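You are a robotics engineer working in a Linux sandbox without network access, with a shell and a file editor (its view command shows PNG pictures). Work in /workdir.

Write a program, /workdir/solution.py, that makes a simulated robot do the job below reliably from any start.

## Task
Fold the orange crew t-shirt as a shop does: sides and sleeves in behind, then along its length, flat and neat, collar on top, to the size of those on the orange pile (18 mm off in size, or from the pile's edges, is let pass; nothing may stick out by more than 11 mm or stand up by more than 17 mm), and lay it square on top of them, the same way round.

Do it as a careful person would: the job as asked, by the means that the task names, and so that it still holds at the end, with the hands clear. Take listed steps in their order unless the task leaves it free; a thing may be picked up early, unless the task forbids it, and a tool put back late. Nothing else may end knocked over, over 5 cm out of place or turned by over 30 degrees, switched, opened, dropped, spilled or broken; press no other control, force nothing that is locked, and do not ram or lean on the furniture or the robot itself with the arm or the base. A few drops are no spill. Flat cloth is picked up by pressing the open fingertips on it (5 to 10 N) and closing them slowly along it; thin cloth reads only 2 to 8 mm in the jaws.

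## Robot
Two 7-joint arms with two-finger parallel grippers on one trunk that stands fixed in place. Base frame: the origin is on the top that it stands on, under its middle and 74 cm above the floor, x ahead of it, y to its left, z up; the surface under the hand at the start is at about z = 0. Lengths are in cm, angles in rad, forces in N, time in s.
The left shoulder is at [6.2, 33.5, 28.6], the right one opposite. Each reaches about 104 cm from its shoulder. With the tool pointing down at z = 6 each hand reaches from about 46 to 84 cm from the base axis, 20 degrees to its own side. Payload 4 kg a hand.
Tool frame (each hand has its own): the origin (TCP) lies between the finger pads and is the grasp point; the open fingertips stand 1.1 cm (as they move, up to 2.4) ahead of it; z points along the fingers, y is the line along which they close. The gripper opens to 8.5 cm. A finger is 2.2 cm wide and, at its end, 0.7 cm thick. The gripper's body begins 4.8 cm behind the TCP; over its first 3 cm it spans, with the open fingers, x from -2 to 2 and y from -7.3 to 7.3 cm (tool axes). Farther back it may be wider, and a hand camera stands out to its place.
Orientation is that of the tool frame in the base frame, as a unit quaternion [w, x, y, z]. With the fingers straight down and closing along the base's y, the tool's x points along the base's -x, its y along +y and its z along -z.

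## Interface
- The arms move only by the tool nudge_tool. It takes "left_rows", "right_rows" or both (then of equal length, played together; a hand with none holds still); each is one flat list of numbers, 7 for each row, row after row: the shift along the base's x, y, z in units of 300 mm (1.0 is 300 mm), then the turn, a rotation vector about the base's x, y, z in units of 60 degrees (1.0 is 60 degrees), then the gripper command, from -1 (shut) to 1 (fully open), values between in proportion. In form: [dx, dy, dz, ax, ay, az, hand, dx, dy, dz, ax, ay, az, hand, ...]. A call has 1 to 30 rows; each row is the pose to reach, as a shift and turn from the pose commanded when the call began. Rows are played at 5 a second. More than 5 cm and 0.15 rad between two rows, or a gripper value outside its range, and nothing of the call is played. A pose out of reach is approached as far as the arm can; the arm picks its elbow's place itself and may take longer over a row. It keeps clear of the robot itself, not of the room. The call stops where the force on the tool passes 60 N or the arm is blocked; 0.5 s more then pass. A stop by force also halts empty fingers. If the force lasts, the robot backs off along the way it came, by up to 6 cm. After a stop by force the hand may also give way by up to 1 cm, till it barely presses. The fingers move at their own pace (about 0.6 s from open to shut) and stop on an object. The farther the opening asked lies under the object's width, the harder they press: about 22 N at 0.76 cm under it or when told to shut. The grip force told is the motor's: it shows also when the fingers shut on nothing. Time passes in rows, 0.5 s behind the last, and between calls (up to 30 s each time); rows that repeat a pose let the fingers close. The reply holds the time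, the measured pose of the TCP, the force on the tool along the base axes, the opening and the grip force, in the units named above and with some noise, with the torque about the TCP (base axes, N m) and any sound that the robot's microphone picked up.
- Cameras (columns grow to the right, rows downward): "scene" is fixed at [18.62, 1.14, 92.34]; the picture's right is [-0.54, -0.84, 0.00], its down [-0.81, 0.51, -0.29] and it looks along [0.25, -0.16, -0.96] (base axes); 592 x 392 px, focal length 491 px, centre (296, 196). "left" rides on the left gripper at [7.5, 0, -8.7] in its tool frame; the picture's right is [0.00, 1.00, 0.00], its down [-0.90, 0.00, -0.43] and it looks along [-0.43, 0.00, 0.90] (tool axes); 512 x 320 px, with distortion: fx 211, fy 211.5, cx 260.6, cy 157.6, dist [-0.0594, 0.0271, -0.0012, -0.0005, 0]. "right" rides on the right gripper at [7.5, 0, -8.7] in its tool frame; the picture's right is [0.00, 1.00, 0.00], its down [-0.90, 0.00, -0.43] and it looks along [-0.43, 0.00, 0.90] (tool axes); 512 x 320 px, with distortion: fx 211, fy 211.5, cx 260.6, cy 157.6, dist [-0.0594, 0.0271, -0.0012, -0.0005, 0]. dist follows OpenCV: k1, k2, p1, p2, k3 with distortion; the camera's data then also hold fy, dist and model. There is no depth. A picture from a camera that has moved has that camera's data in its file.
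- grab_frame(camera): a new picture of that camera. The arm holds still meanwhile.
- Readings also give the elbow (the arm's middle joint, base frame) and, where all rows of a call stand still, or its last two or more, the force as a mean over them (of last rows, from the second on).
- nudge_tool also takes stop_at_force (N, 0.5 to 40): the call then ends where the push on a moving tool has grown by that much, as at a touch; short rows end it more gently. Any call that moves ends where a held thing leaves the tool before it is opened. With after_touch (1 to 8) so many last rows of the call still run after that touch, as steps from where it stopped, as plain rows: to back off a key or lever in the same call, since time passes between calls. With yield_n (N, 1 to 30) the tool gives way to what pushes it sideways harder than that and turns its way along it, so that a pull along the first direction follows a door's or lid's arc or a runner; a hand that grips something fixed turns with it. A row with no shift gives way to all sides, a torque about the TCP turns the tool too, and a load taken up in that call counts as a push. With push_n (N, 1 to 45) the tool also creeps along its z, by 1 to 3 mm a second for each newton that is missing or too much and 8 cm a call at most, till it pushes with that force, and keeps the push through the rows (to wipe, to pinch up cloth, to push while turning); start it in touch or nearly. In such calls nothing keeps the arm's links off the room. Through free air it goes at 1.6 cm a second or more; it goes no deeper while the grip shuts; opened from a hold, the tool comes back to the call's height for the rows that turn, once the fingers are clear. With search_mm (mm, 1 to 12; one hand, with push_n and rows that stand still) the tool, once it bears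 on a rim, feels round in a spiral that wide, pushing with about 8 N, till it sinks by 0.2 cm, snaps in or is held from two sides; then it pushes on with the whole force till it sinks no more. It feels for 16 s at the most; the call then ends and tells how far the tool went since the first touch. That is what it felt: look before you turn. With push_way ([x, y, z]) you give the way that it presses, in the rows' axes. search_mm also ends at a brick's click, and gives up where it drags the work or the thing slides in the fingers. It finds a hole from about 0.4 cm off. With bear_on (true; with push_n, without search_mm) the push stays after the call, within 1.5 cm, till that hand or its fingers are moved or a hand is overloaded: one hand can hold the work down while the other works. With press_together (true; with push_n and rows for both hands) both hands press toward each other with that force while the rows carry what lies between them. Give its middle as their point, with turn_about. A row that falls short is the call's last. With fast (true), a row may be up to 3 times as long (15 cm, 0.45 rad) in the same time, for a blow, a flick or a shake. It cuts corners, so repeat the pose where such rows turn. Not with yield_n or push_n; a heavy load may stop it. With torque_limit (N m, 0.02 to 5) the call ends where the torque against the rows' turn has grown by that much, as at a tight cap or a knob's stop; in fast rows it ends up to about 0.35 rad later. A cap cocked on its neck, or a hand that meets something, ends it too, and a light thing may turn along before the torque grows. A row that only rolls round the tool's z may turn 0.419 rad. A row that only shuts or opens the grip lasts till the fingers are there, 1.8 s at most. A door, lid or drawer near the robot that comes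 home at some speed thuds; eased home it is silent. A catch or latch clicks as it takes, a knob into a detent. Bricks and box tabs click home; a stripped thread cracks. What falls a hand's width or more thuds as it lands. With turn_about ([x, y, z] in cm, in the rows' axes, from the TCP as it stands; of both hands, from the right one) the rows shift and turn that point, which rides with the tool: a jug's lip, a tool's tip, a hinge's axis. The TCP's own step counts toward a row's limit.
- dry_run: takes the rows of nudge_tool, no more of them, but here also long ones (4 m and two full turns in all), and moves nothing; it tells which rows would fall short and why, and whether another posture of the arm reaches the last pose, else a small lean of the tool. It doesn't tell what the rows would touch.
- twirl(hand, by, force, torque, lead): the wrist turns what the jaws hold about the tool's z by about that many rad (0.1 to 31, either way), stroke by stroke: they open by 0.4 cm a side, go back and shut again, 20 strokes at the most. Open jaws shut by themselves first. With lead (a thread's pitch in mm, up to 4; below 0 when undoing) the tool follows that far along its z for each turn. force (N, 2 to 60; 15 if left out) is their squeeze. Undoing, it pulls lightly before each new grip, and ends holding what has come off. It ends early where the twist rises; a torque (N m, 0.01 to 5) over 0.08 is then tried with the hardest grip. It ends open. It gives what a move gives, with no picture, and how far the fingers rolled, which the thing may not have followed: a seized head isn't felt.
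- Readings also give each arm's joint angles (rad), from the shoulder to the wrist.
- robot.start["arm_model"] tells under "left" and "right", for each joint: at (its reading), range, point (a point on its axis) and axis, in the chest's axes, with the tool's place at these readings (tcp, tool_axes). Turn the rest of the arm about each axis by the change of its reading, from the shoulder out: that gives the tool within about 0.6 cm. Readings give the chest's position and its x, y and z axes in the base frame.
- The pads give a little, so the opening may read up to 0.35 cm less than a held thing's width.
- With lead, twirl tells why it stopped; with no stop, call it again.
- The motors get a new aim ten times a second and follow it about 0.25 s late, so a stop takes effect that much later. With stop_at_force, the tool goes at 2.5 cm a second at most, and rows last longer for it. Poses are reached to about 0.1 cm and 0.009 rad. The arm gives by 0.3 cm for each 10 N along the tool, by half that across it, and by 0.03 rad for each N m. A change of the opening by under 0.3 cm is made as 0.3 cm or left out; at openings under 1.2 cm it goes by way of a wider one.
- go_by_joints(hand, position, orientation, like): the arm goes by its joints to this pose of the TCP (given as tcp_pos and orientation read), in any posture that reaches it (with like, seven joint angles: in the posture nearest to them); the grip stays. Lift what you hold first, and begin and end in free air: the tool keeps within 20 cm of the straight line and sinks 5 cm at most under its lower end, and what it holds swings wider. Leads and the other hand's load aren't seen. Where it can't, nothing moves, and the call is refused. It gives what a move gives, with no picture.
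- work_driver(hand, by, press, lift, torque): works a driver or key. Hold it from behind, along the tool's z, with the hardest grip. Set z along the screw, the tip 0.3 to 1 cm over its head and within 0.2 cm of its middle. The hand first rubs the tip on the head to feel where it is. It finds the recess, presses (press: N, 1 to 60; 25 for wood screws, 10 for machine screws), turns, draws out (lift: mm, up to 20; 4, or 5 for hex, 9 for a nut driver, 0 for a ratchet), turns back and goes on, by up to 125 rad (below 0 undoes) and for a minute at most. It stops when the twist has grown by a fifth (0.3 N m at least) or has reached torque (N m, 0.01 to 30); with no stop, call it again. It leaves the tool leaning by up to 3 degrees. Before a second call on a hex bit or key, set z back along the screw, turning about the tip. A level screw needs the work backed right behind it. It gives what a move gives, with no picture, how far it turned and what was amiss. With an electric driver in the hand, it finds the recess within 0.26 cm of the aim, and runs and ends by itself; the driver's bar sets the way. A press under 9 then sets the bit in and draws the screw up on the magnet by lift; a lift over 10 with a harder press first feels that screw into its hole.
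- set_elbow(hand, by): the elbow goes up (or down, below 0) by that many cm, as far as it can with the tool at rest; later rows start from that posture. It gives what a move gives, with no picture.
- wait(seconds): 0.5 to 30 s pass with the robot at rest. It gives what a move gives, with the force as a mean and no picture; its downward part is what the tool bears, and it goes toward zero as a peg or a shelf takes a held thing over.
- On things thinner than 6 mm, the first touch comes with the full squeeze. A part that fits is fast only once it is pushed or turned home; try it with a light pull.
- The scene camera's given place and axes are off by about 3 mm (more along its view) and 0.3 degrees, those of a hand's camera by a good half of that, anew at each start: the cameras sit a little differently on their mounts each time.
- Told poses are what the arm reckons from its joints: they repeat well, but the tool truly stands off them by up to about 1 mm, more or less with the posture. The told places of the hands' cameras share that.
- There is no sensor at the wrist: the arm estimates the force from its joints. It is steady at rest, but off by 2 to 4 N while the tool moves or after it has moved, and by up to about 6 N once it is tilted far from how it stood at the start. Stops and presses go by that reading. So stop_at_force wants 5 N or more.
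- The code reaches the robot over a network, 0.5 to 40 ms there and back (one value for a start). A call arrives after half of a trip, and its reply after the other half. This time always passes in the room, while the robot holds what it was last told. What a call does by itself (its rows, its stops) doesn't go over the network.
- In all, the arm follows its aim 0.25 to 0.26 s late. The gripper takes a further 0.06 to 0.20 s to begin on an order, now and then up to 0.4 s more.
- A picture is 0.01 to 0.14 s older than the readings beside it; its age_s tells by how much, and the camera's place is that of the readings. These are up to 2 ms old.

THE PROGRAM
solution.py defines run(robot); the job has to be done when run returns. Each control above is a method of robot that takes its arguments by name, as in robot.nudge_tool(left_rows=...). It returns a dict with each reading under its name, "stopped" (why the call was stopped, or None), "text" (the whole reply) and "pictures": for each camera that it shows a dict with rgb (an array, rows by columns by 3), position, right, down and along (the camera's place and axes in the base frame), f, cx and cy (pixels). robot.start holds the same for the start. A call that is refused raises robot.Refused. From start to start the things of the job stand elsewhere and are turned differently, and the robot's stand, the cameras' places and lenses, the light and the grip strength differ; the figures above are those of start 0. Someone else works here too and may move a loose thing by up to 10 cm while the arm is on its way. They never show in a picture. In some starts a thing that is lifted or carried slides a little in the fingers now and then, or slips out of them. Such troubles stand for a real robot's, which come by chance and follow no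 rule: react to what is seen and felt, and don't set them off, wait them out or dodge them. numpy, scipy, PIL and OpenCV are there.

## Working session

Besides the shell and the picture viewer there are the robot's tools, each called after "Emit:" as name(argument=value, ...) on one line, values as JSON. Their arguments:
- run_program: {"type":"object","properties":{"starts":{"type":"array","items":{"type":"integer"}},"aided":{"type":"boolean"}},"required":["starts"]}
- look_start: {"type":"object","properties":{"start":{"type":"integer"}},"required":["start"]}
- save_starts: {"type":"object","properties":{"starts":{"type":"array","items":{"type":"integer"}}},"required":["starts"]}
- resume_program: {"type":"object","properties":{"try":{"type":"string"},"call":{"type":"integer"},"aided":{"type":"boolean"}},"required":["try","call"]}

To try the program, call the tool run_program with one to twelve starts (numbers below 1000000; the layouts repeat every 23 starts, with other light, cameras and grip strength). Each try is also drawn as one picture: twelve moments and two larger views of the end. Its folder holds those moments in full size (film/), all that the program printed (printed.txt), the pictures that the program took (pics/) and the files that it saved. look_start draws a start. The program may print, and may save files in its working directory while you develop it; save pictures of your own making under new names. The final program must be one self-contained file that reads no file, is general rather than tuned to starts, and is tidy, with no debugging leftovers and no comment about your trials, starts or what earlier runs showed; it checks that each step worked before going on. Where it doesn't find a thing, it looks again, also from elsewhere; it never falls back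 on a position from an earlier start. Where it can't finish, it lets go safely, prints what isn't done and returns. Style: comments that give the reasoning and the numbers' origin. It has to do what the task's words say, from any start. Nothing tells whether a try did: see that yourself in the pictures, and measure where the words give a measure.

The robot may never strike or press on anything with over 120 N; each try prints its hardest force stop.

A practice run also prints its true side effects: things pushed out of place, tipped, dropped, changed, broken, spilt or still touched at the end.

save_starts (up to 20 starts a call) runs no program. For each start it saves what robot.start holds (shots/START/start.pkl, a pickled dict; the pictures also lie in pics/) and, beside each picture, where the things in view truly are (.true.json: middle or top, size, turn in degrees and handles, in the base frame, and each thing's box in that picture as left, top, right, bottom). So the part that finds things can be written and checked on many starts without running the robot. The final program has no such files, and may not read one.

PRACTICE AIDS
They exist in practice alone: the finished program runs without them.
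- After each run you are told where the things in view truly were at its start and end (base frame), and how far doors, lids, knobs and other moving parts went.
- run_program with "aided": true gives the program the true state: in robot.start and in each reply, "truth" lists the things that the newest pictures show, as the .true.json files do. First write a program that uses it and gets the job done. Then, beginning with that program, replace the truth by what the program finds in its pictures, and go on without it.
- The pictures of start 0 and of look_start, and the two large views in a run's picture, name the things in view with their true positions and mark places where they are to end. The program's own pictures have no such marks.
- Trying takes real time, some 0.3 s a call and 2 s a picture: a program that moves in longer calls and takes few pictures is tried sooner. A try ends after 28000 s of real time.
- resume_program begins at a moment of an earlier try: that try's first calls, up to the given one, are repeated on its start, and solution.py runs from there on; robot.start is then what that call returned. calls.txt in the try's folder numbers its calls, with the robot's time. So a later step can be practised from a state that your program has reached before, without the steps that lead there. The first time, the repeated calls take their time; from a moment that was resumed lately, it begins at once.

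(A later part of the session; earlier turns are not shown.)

View /workdir/dev/v.png

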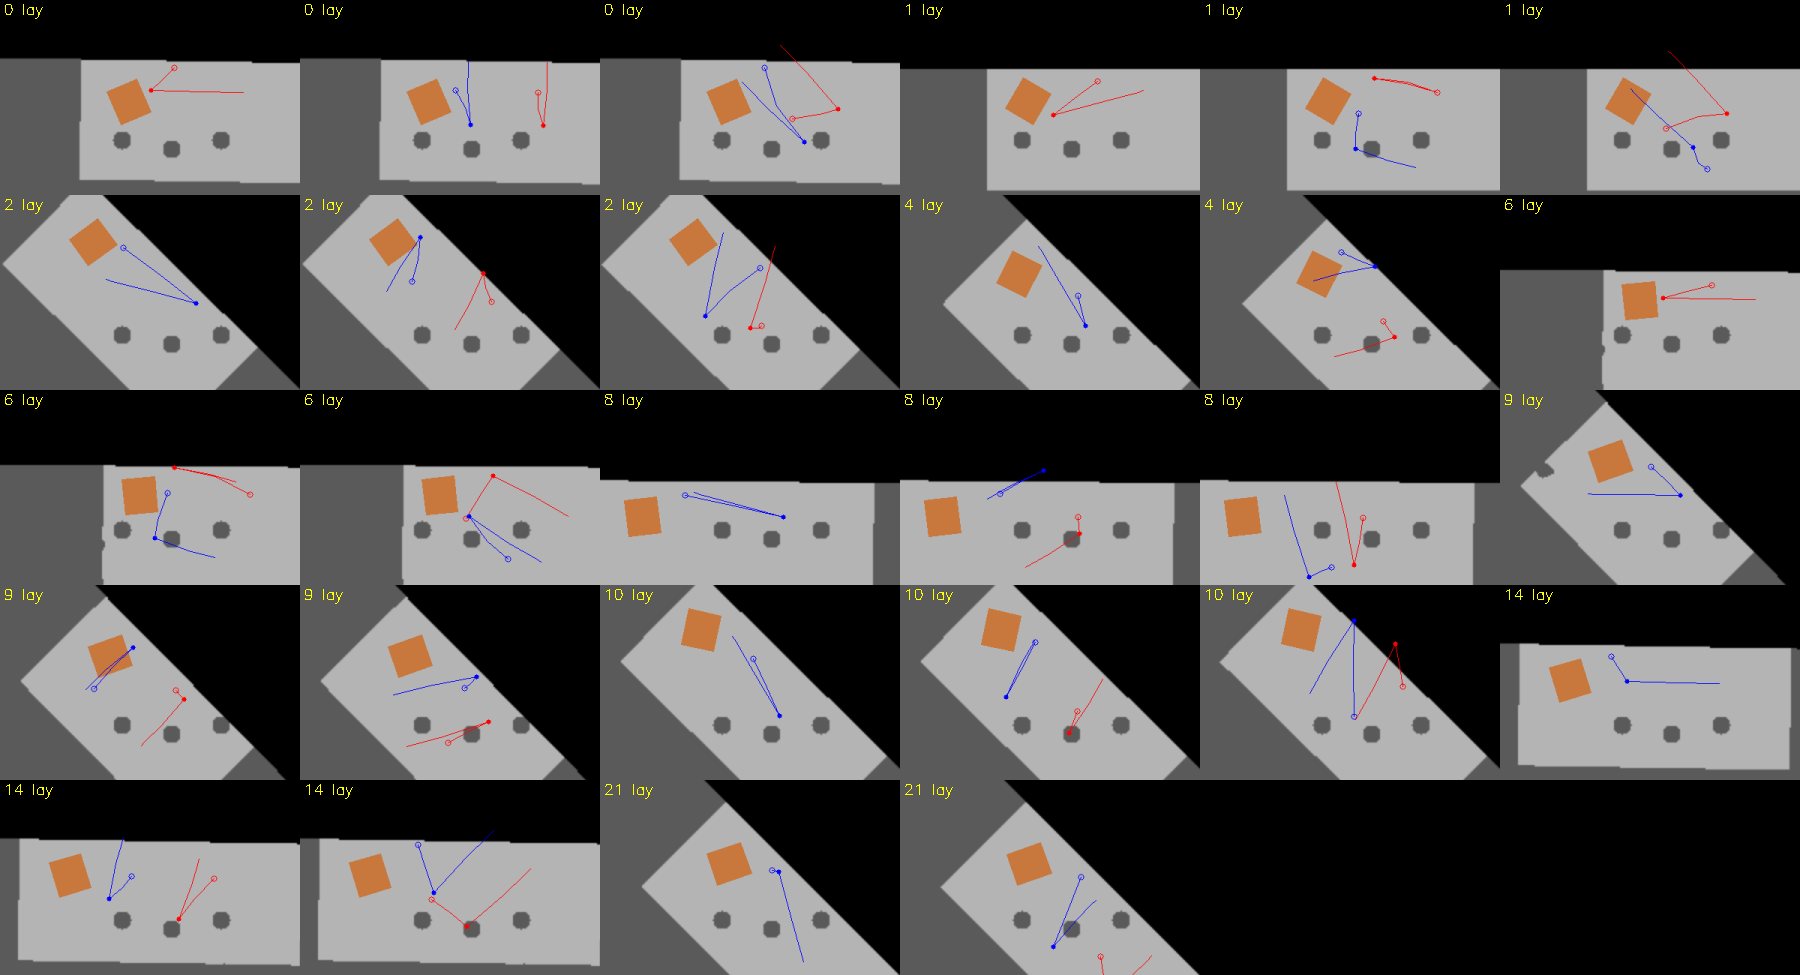

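```bash
cd /workdir && ls -la . src dev && wc -l src/*.py dev/*.py && cat src/a_base.py
```

```text
.:
total 112
drwxr-xr-x  9 agent agent  4096 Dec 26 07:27 .
drwxr-xr-x 22 root  root   4096 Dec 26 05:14 ..
drwxr-xr-x  3 agent agent  4096 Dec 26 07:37 dev
drwxr-xr-x  3 agent agent  4096 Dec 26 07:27 old
drwxr-xr-x  2 agent agent  4096 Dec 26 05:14 pics
drwxr-xr-x 90 agent agent  4096 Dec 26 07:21 runs
drwxr-xr-x 26 agent agent  4096 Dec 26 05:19 shots
-rw-r--r--  1 agent agent 76225 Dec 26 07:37 solution.py
drwxr-xr-x  2 agent agent  4096 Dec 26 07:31 src
drwxr-xr-x  3 agent agent  4096 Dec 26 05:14 start0

dev:
total 10216
drwxr-xr-x 3 agent agent    4096 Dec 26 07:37 .
drwxr-xr-x 9 agent agent    4096 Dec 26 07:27 ..
drwxr-xr-x 2 agent agent    4096 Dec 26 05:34 __pycache__
-rw-r--r-- 1 agent agent    1037 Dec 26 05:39 cmp.py
-rw-r--r-- 1 agent agent    1470 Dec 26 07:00 data.py
-rw-r--r-- 1 agent agent    2970 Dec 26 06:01 dbg.py
-rw-r--r-- 1 agent agent    4227 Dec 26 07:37 dbg2.py
-rw-r--r-- 1 agent agent    5207 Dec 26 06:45 exp0.py
-rw-r--r-- 1 agent agent    5184 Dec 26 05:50 exp1.py
-rw-r--r-- 1 agent agent    2556 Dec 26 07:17 exp2.py
-rw-r--r-- 1 agent agent    1155 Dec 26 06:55 exp3.py
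-rw-r--r-- 1 agent agent     903 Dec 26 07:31 exp4.py
-rw-r--r-- 1 agent agent     914 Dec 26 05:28 geo.py
-rw-r--r-- 1 agent agent     314 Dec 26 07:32 hooks.py
-rw-r--r-- 1 agent agent    1181 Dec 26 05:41 kin.py
-rw-r--r-- 1 agent agent    1326 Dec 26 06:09 lay.py
-rw-r--r-- 1 agent agent    4616 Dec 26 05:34 lib.py
-rw-r--r-- 1 agent agent     902 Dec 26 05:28 maps.py
-rwxr-xr-x 1 agent agent     397 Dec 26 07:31 mk.sh
-rw-r--r-- 1 agent agent    2259 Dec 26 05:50 mock.py
-rw-r--r-- 1 agent agent     511 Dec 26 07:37 plans.py
-rw-r--r-- 1 agent agent       0 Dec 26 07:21 queue.txt
-rw-r--r-- 1 agent agent     722 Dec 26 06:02 reach.py
-rwxr-xr-x 1 agent agent     237 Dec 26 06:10 res.sh
-rw-r--r-- 1 agent agent     843 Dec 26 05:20 sheet.py
-rw-r--r-- 1 agent agent 4592831 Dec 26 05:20 sheet0.png
-rw-r--r-- 1 agent agent 4795599 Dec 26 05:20 sheet1.png
-rw-r--r-- 1 agent agent    4114 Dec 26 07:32 sim.py
-rw-r--r-- 1 agent agent     835 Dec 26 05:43 t1.py
-rw-r--r-- 1 agent agent    1101 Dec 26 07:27 t10.py
-rw-r--r-- 1 agent agent    1203 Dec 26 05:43 t2.py
-rw-r--r-- 1 agent agent     537 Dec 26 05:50 t3.py
-rw-r--r-- 1 agent agent    1062 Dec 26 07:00 t4.py
-rw-r--r-- 1 agent agent     553 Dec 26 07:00 t5.py
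-rw-r--r-- 1 agent agent     356 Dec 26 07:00 t6.py
-rw-r--r-- 1 agent agent    1545 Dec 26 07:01 t7.py
-rw-r--r-- 1 agent agent     594 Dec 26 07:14 t8.py
-rw-r--r-- 1 agent agent    1293 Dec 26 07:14 t9.py
-rw-r--r-- 1 agent agent    1002 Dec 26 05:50 tops.py
-rw-r--r-- 1 agent agent  234558 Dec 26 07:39 v.png
-rw-r--r-- 1 agent agent  663182 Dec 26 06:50 v2.png

src:
total 88
drwxr-xr-x 2 agent agent  4096 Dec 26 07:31 .
drwxr-xr-x 9 agent agent  4096 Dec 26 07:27 ..
-rw-r--r-- 1 agent agent  8913 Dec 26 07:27 a_base.py
-rw-r--r-- 1 agent agent 14397 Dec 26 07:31 b_rig.py
-rw-r--r-- 1 agent agent  8319 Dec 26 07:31 c_see.py
-rw-r--r-- 1 agent agent 10477 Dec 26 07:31 d_bench.py
-rw-r--r-- 1 agent agent  3342 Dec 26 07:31 e_shirt.py
-rw-r--r-- 1 agent agent 16012 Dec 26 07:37 f_hands.py
-rw-r--r-- 1 agent agent  6536 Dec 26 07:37 g_job.py
   209 src/a_base.py
   296 src/b_rig.py
   161 src/c_see.py
   197 src/d_bench.py
    65 src/e_shirt.py
   296 src/f_hands.py
   128 src/g_job.py
    19 dev/cmp.py
    26 dev/data.py
    55 dev/dbg.py
    53 dev/dbg2.py
    77 dev/exp0.py
    89 dev/exp1.py
    40 dev/exp2.py
    19 dev/exp3.py
    16 dev/exp4.py
    23 dev/geo.py
     6 dev/hooks.py
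    26 dev/kin.py
    21 dev/lay.py
    78 dev/lib.py
    20 dev/maps.py
    35 dev/mock.py
     8 dev/plans.py
    16 dev/reach.py
    18 dev/sheet.py
    53 dev/sim.py
    16 dev/t1.py
    15 dev/t10.py
    17 dev/t2.py
    10 dev/t3.py
    20 dev/t4.py
    12 dev/t5.py
     8 dev/t6.py
    33 dev/t7.py
    10 dev/t8.py
    19 dev/t9.py
    15 dev/tops.py
  2225 total
import itertools

import cv2
import numpy as np
from scipy import ndimage, optimize
from scipy.spatial.transform import Rotation

HANDS = ("left", "right")
OTHER = {"left": "right", "right": "left"}
UP = np.array([0.0, 0.0, 1.0])
OPEN = 8.5                      # the gripper's full opening


class Trouble(Exception):
    """A step did not work; the shirt is looked at anew."""


# ------------------------------------------------------------------ geometry

def unit(v):
    v = np.asarray(v, float)
    return v / np.maximum(np.linalg.norm(v, axis=-1, keepdims=True), 1e-9)


def norm(v):
    return np.linalg.norm(v, axis=-1)


def dot(a, b):
    return (a * b).sum(-1)


def at(xy, z=0.0):
    """The point over xy at the height z."""
    return np.array([xy[0], xy[1], z], float)


def heading(degrees):
    return np.stack([np.cos(np.radians(degrees)), np.sin(np.radians(degrees))], -1)


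def bearing(v):
    return np.degrees(np.arctan2(v[..., 1], v[..., 0]))


def left_of(v):
    return np.stack([-v[..., 1], v[..., 0]], -1)


def wrap(degrees):
    return (degrees + 180.0) % 360.0 - 180.0


def short(value, wanted):
    """By how much a value falls short of the one wanted."""
    return np.maximum(wanted - value, 0.0)


def turned(v, degrees):
    c, s = heading(degrees)
    return np.asarray(v, float) @ np.array([[c, s], [-s, c]])


def spin(axis, degrees):
    return Rotation.from_rotvec(unit(axis) * np.radians(degrees)).as_matrix()


def turns(axis, angles):
    """Rotation matrices about one unit axis, for an array of angles in rad."""
    k = np.cross(np.eye(3), axis)
    a = np.asarray(angles, float)[..., None, None]
    return np.eye(3) + np.sin(a) * k + (1 - np.cos(a)) * (k @ k)


def turn_between(r0, r1):
    return Rotation.from_matrix(r1 @ np.swapaxes(r0, -1, -2)).as_rotvec()


def tool_down(closing, lean=(0.0, 0.0)):
    """The tool pointing down and closing along a level direction, then leaned:
    the fingers point toward `lean`, by as many degrees as that vector is long."""
    y = at(unit(closing))
    r = np.column_stack([np.cross(y, -UP), y, -UP])
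    return spin(np.cross(at(lean), UP), norm(lean)) @ r if norm(lean) > 1e-6 else r


def fingertip(opening):
    """How far the fingertips stand ahead of the TCP. They swing on 5.7 cm links;
    the arc is fitted to the given 1.1 cm (open) and 2.4 cm (shut)."""
    return 1.1 + 5.715 * (np.sqrt(1 - (opening / 11.43 - 0.103) ** 2) - 0.767)


def tips_at(point, r, opening):
    """The TCP that sets the fingertips (2.2 cm wide) down on a point."""
    return point - r[:, 2] * fingertip(opening) + UP * 1.1 * abs(r[2, 0])


# ---------------------------------------------------------------- kinematics

UPPER_ARM, FOREARM, WRIST_TO_TCP = 42.1, 31.45, 30.95      # from the arm model
CAMERA_PLACE = np.array([7.5, 0.0, -8.7])                   # in the tool frame
CAMERA_PITCH = 25.6             # degrees by which it looks in toward the fingers

# The hand as spheres in the tool frame (x, y, z, radius): fingers, knuckles,
# body, flange, hand camera, and the housing that stands out behind that.
HAND_SPHERES = np.array([
    [0, 1.6, 0.5, 1.6], [0, -1.6, 0.5, 1.6], [0, 3.8, -5.5, 3.0], [0, -3.8, -5.5, 3.0],
    [0, 0, -10.5, 4.3], [0, 0, -17, 4.5], [0, 0, -24, 4.5],
    [7.7, 0, -10, 2.8], [5.5, 2.3, -16.5, 3.0], [5.5, -2.3, -16.5, 3.0]])
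ARM_RADII = np.array([5.2] * 4 + [5.2] * 4 + [5.8] + [4.6] * 3 + [5.2])
RADII = np.r_[ARM_RADII, HAND_SPHERES[:, 3]]
N_COLUMN, ELBOW = 4, 8          # the first spheres are the fixed column


class Arm:
    """One arm's kinematics, for many postures at once (rows of seven angles)."""

    def __init__(self, start, hand):
        model = start["arm_model"][hand]
        chest = np.array(start["chest position"])
        self.reading = np.array(model["at"])
        self.low, self.high = np.array(model["range"]).T
        self.points = np.array(model["point"]) + chest
        self.axes = unit(model["axis"])
        self.tcp = np.array(model["tcp"]) + chest
        self.tool = Rotation.from_matrix(np.array(model["tool_axes"]).T).as_matrix()
        _, self.upright, points, axes = (v[0] for v in self.forward(np.zeros((1, 7))))
        self.shoulder = at(points[0], points[1, 2])
        # Upright, the joints' axes alternate between +-z and +-y.
        self.signs = np.sign(axes[:, 1] + axes[:, 2])

    def forward(self, q):
        """TCP, tool axes, and each joint's point and axis."""
        r, shift = np.tile(np.eye(3), (len(q), 1, 1)), np.zeros((len(q), 3))
        points, axes = [], []
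        for i in range(7):
            points.append(r @ self.points[i] + shift)
            axes.append(r @ self.axes[i])
            r = r @ turns(self.axes[i], q[:, i] - self.reading[i])
            shift = points[i] - r @ self.points[i]
        return r @ self.tcp + shift, r @ self.tool, np.stack(points, 1), np.stack(axes, 1)

    def follow(self, q, p, r, steps=2):
        """Least joint motion to a nearby pose: this is how the arm plays rows."""
        for _ in range(steps):
            tcp, tool, points, axes = self.forward(q)
            error = np.concatenate([(p - tcp) / 100, 0.3 * turn_between(tool, r)], 1)
            jac = np.concatenate([np.cross(axes, tcp[:, None] - points) / 100, 0.3 * axes], 2)
            damped = np.swapaxes(jac, 1, 2) @ jac + 1e-4 * np.eye(6)
            q = q + (jac @ np.linalg.solve(damped, error[..., None]))[..., 0]
            q = np.clip(q, self.low, self.high)
        return q

    def postures(self, p, r, swivel):
        """Elbow-up postures for poses, the elbow swung by `swivel` rad about the
        line from the shoulder to the wrist."""
        def zyz(m):
            return (np.arctan2(m[:, 1, 2], m[:, 0, 2]), np.arccos(np.clip(m[:, 2, 2], -1, 1)),
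                    np.arctan2(m[:, 2, 1], -m[:, 2, 0]))

        y = np.array([0.0, 1.0, 0.0])
        line = p - WRIST_TO_TCP * r[:, :, 2] - self.shoulder
        d = np.clip(norm(line), 15.0, UPPER_ARM + FOREARM - 0.1)
        elbow = np.arccos((d ** 2 - UPPER_ARM ** 2 - FOREARM ** 2) / (2 * UPPER_ARM * FOREARM))
        raised = np.arctan2(FOREARM * np.sin(elbow), UPPER_ARM + FOREARM * np.cos(elbow))
        pitch = np.arccos(unit(line)[:, 2]) - raised
        upper = (Rotation.from_rotvec(unit(line) * swivel[:, None]).as_matrix()
                 @ turns(UP, np.arctan2(line[:, 1], line[:, 0])) @ turns(y, pitch))
        a, b, c = zyz(upper)
        back = np.abs(c) > np.pi / 2            # the same posture with less twist
        first = np.c_[a + np.pi * back, np.where(back, -b, b), c + np.pi * back]
        wrist = zyz(np.swapaxes(upper @ turns(y, elbow), 1, 2) @ r @ self.upright.T)
        q = np.c_[first, elbow, np.column_stack(wrist)] * self.signs
        return self.follow((q + np.pi) % (2 * np.pi) - np.pi, p, r, 3)

    def spheres(self, q):
        """Centres of the spheres (see RADII) that stand for the arm and hand."""
        tcp, tool, points, _ = self.forward(q)
        shoulder, elbow, wrist = points[:, 1], points[:, 3], points[:, 5]
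        arm = [self.shoulder * [1, 1, f] + 0 * tcp for f in (0.1, 0.4, 0.7, 1.0)]
        arm += [shoulder + (elbow - shoulder) * f for f in (0.2, 0.4, 0.6, 0.8, 1.0)]
        arm += [elbow + (wrist - elbow) * f for f in (0.25, 0.5, 0.75, 1.0)]
        hand = tcp[:, None] + HAND_SPHERES[:, :3] @ np.swapaxes(tool, 1, 2)
        return np.concatenate([np.stack(arm, 1), hand], 1)

    def outward(self, xy):
        return unit(np.asarray(xy)[:2] - self.shoulder[:2])

    def easy_lean(self, p, wish=(0.0, 0.0), way=None, limit=90.0):
        """The lean of the tool (a vector as in tool_down) nearest to `wish` with which
        the arm is at ease at p: elbow neither stretched nor shut nor behind the
        shoulder, wrist not bent to its stop. It departs from `wish` by `limit`
        degrees at most, along `way` (else toward or away from the shoulder)."""
        change = np.arange(-limit, limit + 1, 2.0)
        leans = wish + change[:, None] * (self.outward(p) if way is None else way)
        size = np.radians(norm(leans))
        pointing = np.c_[unit(leans) * np.sin(size)[:, None], -np.cos(size)]
        line = p - WRIST_TO_TCP * pointing - self.shoulder
        d = norm(line)
        elbow = np.arccos(np.clip((d ** 2 - UPPER_ARM ** 2 - FOREARM ** 2)
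                                  / (2 * UPPER_ARM * FOREARM), -1, 1))
        out = unit(line[:, :2])
        pitch = np.arctan2((line[:, :2] * self.outward(p)).sum(1), line[:, 2]) - np.arctan2(
            FOREARM * np.sin(elbow), UPPER_ARM + FOREARM * np.cos(elbow))
        forearm = np.c_[out * np.sin(pitch + elbow)[:, None], np.cos(pitch + elbow)]
        wrist = np.arccos(np.clip((forearm * pointing).sum(1), -1, 1))
        cost = (np.radians(np.abs(change)) + short(70, d) + short(d, 31)
                + 20 * short(1.8, wrist) + 5 * short(pitch, 0))
        return leans[np.argmin(cost)]
```

```bash
cd /workdir && cat src/b_rig.py
```

```text
# -------------------------------------------------------------------- motion

ROW_SHIFT, ROW_TURN = 4.8, 0.14     # just under a row's limits (5 cm, 0.15 rad)
SWIVELS = np.array([0.0, 0.3, -0.3, 0.6, -0.6, 0.9, -0.9])


class Plan:
    """For each hand that takes part: its poses, the posture to begin in, and a note
    on which of its ways was picked."""

    def __init__(self, cost, poses, postures, notes):
        self.cost, self.poses, self.postures, self.notes = cost, poses, postures, notes

    def leg(self, k):
        return {h: poses[k] for h, poses in self.poses.items()}


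class Rig:
    """The two arms: checks moves on the model, then plays them."""

    def __init__(self, robot):
        self.robot = robot
        self.reply = robot.start
        self.arms = {h: Arm(robot.start, h) for h in HANDS}
        self.walls = []             # (normal, offset): the room is where normal . xy < offset
        self.aim = {h: self.pose(h) for h in HANDS}
        self.grip = {h: OPEN for h in HANDS}

    # Readings

    def pose(self, hand):
        w, x, y, z = self.reply[hand + "_orientation"]
        return np.array(self.reply[hand + "_tcp_pos"]), Rotation.from_quat([x, y, z, w]).as_matrix()

    def joints(self, hand):
        return np.array([self.reply[hand + "_joint angles"]])

    def spheres(self, hand):
        return self.arms[hand].spheres(self.joints(hand))

    def force(self, hand):
        return np.array(self.reply[hand + "_wrist_force"])

    def opening(self, hand):
        return self.reply[hand + "_opening"]

    # Checking moves. Costs under 1 are comfort; from 1 on a move is not made.

    def strain(self, hand, q, spheres):
        """Cost of postures: joints near their stops, links near the walls, the top or
        the camera mast's foot, the hand near its own column."""
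        arm = self.arms[hand]
        margin = np.minimum(q - arm.low, arm.high - q)
        cost = (short(margin, 0.2) / 0.15).max(1) ** 2
        moving, radii = spheres[:, N_COLUMN:], RADII[N_COLUMN:]
        for normal, offset in self.walls:
            gap = offset - moving[..., :2] @ normal - radii
            cost += (short(gap.min(1), 8.0) / 5.0) ** 2
        gap = spheres[:, len(ARM_RADII) + 4:, 2] - HAND_SPHERES[4:, 3]      # all but the fingers
        cost += (short(gap.min(1), 4.5) / 2.5) ** 2
        # The mast's foot stands on the base axis: 6 cm in radius, 15 cm high.
        gap = norm(moving - np.clip(moving, [-20, 0, 0], [0, 0, 12])) - radii - 6.0
        cost += (short(gap.min(1), 4.0) / 3.0) ** 2
        hand_part = spheres[:, len(ARM_RADII):]
        gap = (norm(hand_part[:, :, None] - spheres[:, None, :N_COLUMN + 2])
               - HAND_SPHERES[:, 3, None] - RADII[:N_COLUMN + 2])
        cost += (short(gap.min((1, 2)), 5.0) / 3.0) ** 2
        return cost

    @staticmethod
    def crowding(a, b):
        """Cost of the two arms' nearness; they are to stay 2 cm apart."""
        gap = norm(a[:, :, None] - b[:, None]) - RADII[:, None] - RADII
        return (short(gap.min((1, 2)), 7.0) / 5.0) ** 2

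    def trial(self, hand, ways, start=None):
        """Play one hand's ways, each (price, poses, note), on the model, from every
        elbow place (or from the posture `start`). Returns the playable ones, best
        first, as (cost, way, first posture, spheres at each pose)."""
        arm, swivels = self.arms[hand], SWIVELS if start is None else SWIVELS[:1]
        p, r = (np.repeat([[pose[i] for pose in way[1]] for way in ways], len(swivels), 0) for i in (0, 1))
        swivel = np.tile(swivels, len(ways))
        first = q = arm.postures(p[:, 0], r[:, 0], swivel) if start is None else np.repeat(start, len(p), 0)
        worst, track = np.zeros(len(p)), []
        for k in range(p.shape[1]):
            j = max(k - 1, 0)
            shift, turn = p[:, k] - p[:, j], turn_between(r[:, j], r[:, k])
            # Steps of 15 cm or 0.5 rad are short enough for the linear model.
            parts = int(max(norm(shift).max() / 15, norm(turn).max() / 0.5)) + 1
            for f in np.arange(1, parts + 1) / parts:
                goal = p[:, j] + shift * f
                q = arm.follow(q, goal, Rotation.from_rotvec(turn * f).as_matrix() @ r[:, j], 3)
                spheres = arm.spheres(q)
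                missed = short(0.3, norm(arm.forward(q)[0] - goal)) * 3
                worst = np.maximum(worst, self.strain(hand, q, spheres) + missed)
                if worst.min() >= 1:
                    return []
            track.append(spheres)
        cost = worst + 0.1 * swivel ** 2 + np.repeat([way[0] for way in ways], len(swivels))
        cost = np.where(worst < 1, cost + 0.02 * np.abs(first - self.joints(hand)).max(1), np.inf)
        rank = cost.reshape(len(ways), -1).argsort(1).argsort(1).ravel()    # of each way, the three best
        track = np.stack(track, 1)
        return [(cost[i], ways[i // len(swivels)], first[i], track[i])
                for i in np.argsort(cost) if worst[i] < 1 and rank[i] < 3]

    def rehearse(self, ways, breadth=14):
        """The best plan from ways for one hand or both, or None."""
        tried = {}
        for h in ways:
            tried[h] = self.trial(h, ways[h])[:breadth] if ways[h] else []
            if not tried[h]:
                return None
        best, least = None, np.inf
        for picks in itertools.product(*tried.values()):
            cost = sum(pick[0] for pick in picks)
            if cost < least and len(picks) == 2:
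                near = self.crowding(picks[0][3], picks[1][3]).max()
                cost += near if near < 1 else np.inf
            if cost < least:
                best, least = dict(zip(ways, picks)), cost
        if best is None:
            return None
        return Plan(least, {h: v[1][1] for h, v in best.items()}, {h: v[2] for h, v in best.items()},
                    {h: v[1][2] for h, v in best.items()})

    def choose(self, prices, build, tries=120):
        """Rehearse candidates, the cheapest first; build(i) gives one's ways. Returns
        the index and the plan of the best, its price included in the cost."""
        found, left = None, tries
        for i in np.argsort(prices, kind="stable")[:tries]:
            if left == 0 or not prices[i] < (found[1].cost - 0.05 if found else np.inf):
                break
            plan = self.rehearse(build(i))
            left -= 1
            if plan and (found is None or plan.cost + prices[i] < found[1].cost):
                plan.cost += prices[i]
                found, left = (i, plan), min(left, 20)
        if found is None:
            raise Trouble("the arms do not reach")
        return found

    def reach(self, hand, xy):
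        """A rough price for working on the top at xy. With the tool upright an arm
        reaches from 27 to 73 cm from its shoulder; leaning adds some 13 each way."""
        r = norm(xy - self.arms[hand].shoulder[:2])
        return (short(r, 30) / 13) ** 2 + (short(69, r) / 12) ** 2

    def reach_both(self, left, right):
        """The same for both hands at once; the arms must not cross."""
        return (self.reach("left", left) + self.reach("right", right)
                + (short(unit(left - right)[..., 1], 0.3) / 0.6) ** 2)

    def reach_pair(self, a, b):
        return np.minimum(self.reach_both(a, b), self.reach_both(b, a))

    # Playing moves

    def play(self, *legs, **options):
        """Straight legs, one after the other. A leg maps a hand to (place, axes,
        opening), where None or nothing keeps a value; "step" shortens its rows and
        "rows" is their least number. Returns why the arms stopped early, or None."""
        hands = [h for h in HANDS if any(h in leg for leg in legs)]
        now = {h: (*self.aim[h], self.grip[h]) for h in hands}
        path = []
        for leg in legs:
            new = {h: tuple(old if value is None else value for value, old
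                            in zip((*leg.get(h, ()), None, None, None), now[h])) for h in hands}
            turn = {h: turn_between(now[h][1], new[h][1]) for h in hands}
            size = 3 if options.get("fast") else 1
            n = max(max(norm(new[h][0] - now[h][0]) / leg.get("step", ROW_SHIFT * size),
                        norm(turn[h]) / (ROW_TURN * size)) for h in hands)
            n = max(int(np.ceil(n)), leg.get("rows", 1))
            for f in np.arange(1, n + 1) / n:
                path.append({h: (now[h][0] + (new[h][0] - now[h][0]) * f,
                                 Rotation.from_rotvec(turn[h] * f).as_matrix() @ now[h][1],
                                 now[h][2] + (new[h][2] - now[h][2]) * f) for h in hands})
            now = new
        for i in range(0, len(path), 30):
            part = path[i:i + 30]
            rows = {h + "_rows": [float(v) for p, r, w in (row[h] for row in part) for v in (
                *((p - self.aim[h][0]) / 30), *(turn_between(self.aim[h][1], r) / (np.pi / 3)),
                np.clip(2 * w / OPEN - 1, -1, 1))] for h in hands}
            self.reply = self.robot.nudge_tool(**rows, **options)
            stopped = self.reply["stopped"]
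            for h in hands:
                p, r, self.grip[h] = part[-1][h]
                self.aim[h] = (p, r)
                if norm(self.pose(h)[0] - p) > 2.0 or norm(turn_between(self.pose(h)[1], r)) > 0.12:
                    stopped = stopped or "the pose was not reached"
            if stopped:
                self.aim = {h: self.pose(h) for h in HANDS}
                return stopped
        return None

    def withdraw(self, *legs):
        """Move hands that are meant to be empty: cloth leaving them is no fault."""
        for leg in legs:
            stopped = self.play(leg)
            if stopped and "left the tool" in stopped:
                stopped = self.play(leg)
            if stopped:
                raise Trouble(stopped)

    def move(self, *legs, **options):
        stopped = self.play(*legs, **options)
        if stopped:
            raise Trouble(stopped)

    def swing(self, hand, q):
        """Take an empty hand to a posture by its joints."""
        p, r = (v[0] for v in self.arms[hand].forward(q[None])[:2])
        x, y, z, w = Rotation.from_matrix(r).as_quat()
        try:
            self.reply = self.robot.go_by_joints(
                hand=hand, position=p.tolist(), orientation=[w, x, y, z], like=q.tolist())
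        except self.robot.Refused as why:
            raise Trouble(str(why))
        self.aim[hand] = (p, r)
        if self.reply["stopped"] or norm(self.pose(hand)[0] - p) > 1.5:
            self.aim[hand] = self.pose(hand)
            raise Trouble(self.reply["stopped"] or "the posture was not reached")

    def way_cost(self, hand, q0, q1, other):
        """Cost of the joints' straight way past the other arm's spheres."""
        q = q0 + (q1 - q0) * np.linspace(0, 1, 13)[1:, None]
        spheres = self.arms[hand].spheres(q)
        low = short((spheres[:, N_COLUMN:, 2] - RADII[N_COLUMN:]).min(1), 6.0) / 2
        return (self.strain(hand, q, spheres) + self.crowding(spheres, other) + low).max()

    def rests(self, hand):
        """Postures in which a hand is out of the way, on its own side."""
        arm = self.arms[hand]
        side = np.sign(arm.shoulder[1])
        poses = []
        for azimuth, height in itertools.product((0, 20, -15, 45, 70), (35, 50)):
            out = heading(side * azimuth)
            p = at(arm.shoulder[:2] + 42 * out, height)
            poses.append((p, tool_down(-left_of(out), arm.easy_lean(p))))
        p, r = (np.array(v) for v in zip(*poses))
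        return arm.postures(p, r, np.zeros(len(p)))

    def take_up(self, postures):
        """Bring the empty hands into postures, one after the other and if need be
        by way of a rest, so that neither meets the other."""
        now = {h: self.joints(h)[0] for h in HANDS}
        routes = [[(h, postures[h]) for h in order] for order in itertools.permutations(postures)]
        routes += [[(h, q)] + route for route in list(routes) for h in HANDS for q in self.rests(h)]

        def cost(route):
            q, total = dict(now), 0.05 * len(route)
            for h, goal in route:
                total += self.way_cost(h, q[h], goal, self.arms[OTHER[h]].spheres(q[OTHER[h]][None]))
                q[h] = goal
            return total

        direct = min(routes[:len(postures)], key=cost)
        for h, goal in direct if cost(direct) < 0.6 else min(routes, key=cost):
            if np.abs(goal - self.joints(h)[0]).max() > 0.01:
                self.swing(h, goal)

    def make_room(self, hand, q, poses):
        """A posture for the other hand that is clear of this one's coming poses."""
        arm, track = self.arms[hand], [q[None]]
        for (p0, r0), (p1, r1) in zip(poses, poses[1:]):
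            for f in (0.25, 0.5, 0.75, 1.0):
                r = Rotation.from_rotvec(turn_between(r0, r1) * f).as_matrix() @ r0
                track.append(arm.follow(track[-1], (p0 + (p1 - p0) * f)[None], r[None], 3))
        swept = arm.spheres(np.concatenate(track))
        other = OTHER[hand]
        options = np.concatenate([self.joints(other), self.rests(other)])
        spheres = self.arms[other].spheres(options)
        cost = [self.crowding(swept, s[None]).max() for s in spheres]
        cost = cost + self.strain(other, options, spheres) + 0.002 * np.arange(len(options))
        return options[np.argmin(cost)]

    def begin(self, plan):
        """Take up a plan's first poses; a hand without a part makes room."""
        postures = dict(plan.postures)
        if len(postures) == 1:
            (hand, poses), = plan.poses.items()
            postures[OTHER[hand]] = self.make_room(hand, postures[hand], poses)
        self.take_up(postures)

    def raise_elbows(self):
        """An elbow that is swung far out may be near a wall; straight up it is not."""
        for h, arm in self.arms.items():
            p, r = self.pose(h)
            top = arm.spheres(arm.postures(p[None], r[None], np.zeros(1)))[0, ELBOW, 2]
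            if top - self.reply[h + "_elbow"][2] > 3:
                self.reply = self.robot.set_elbow(hand=h, by=float(top - self.reply[h + "_elbow"][2] - 1))

    def picture(self, camera):
        pic = dict(self.robot.grab_frame(camera=camera)["pictures"][camera])
        return Picture(pic, camera, {h: self.spheres(h)[0] for h in HANDS})
```

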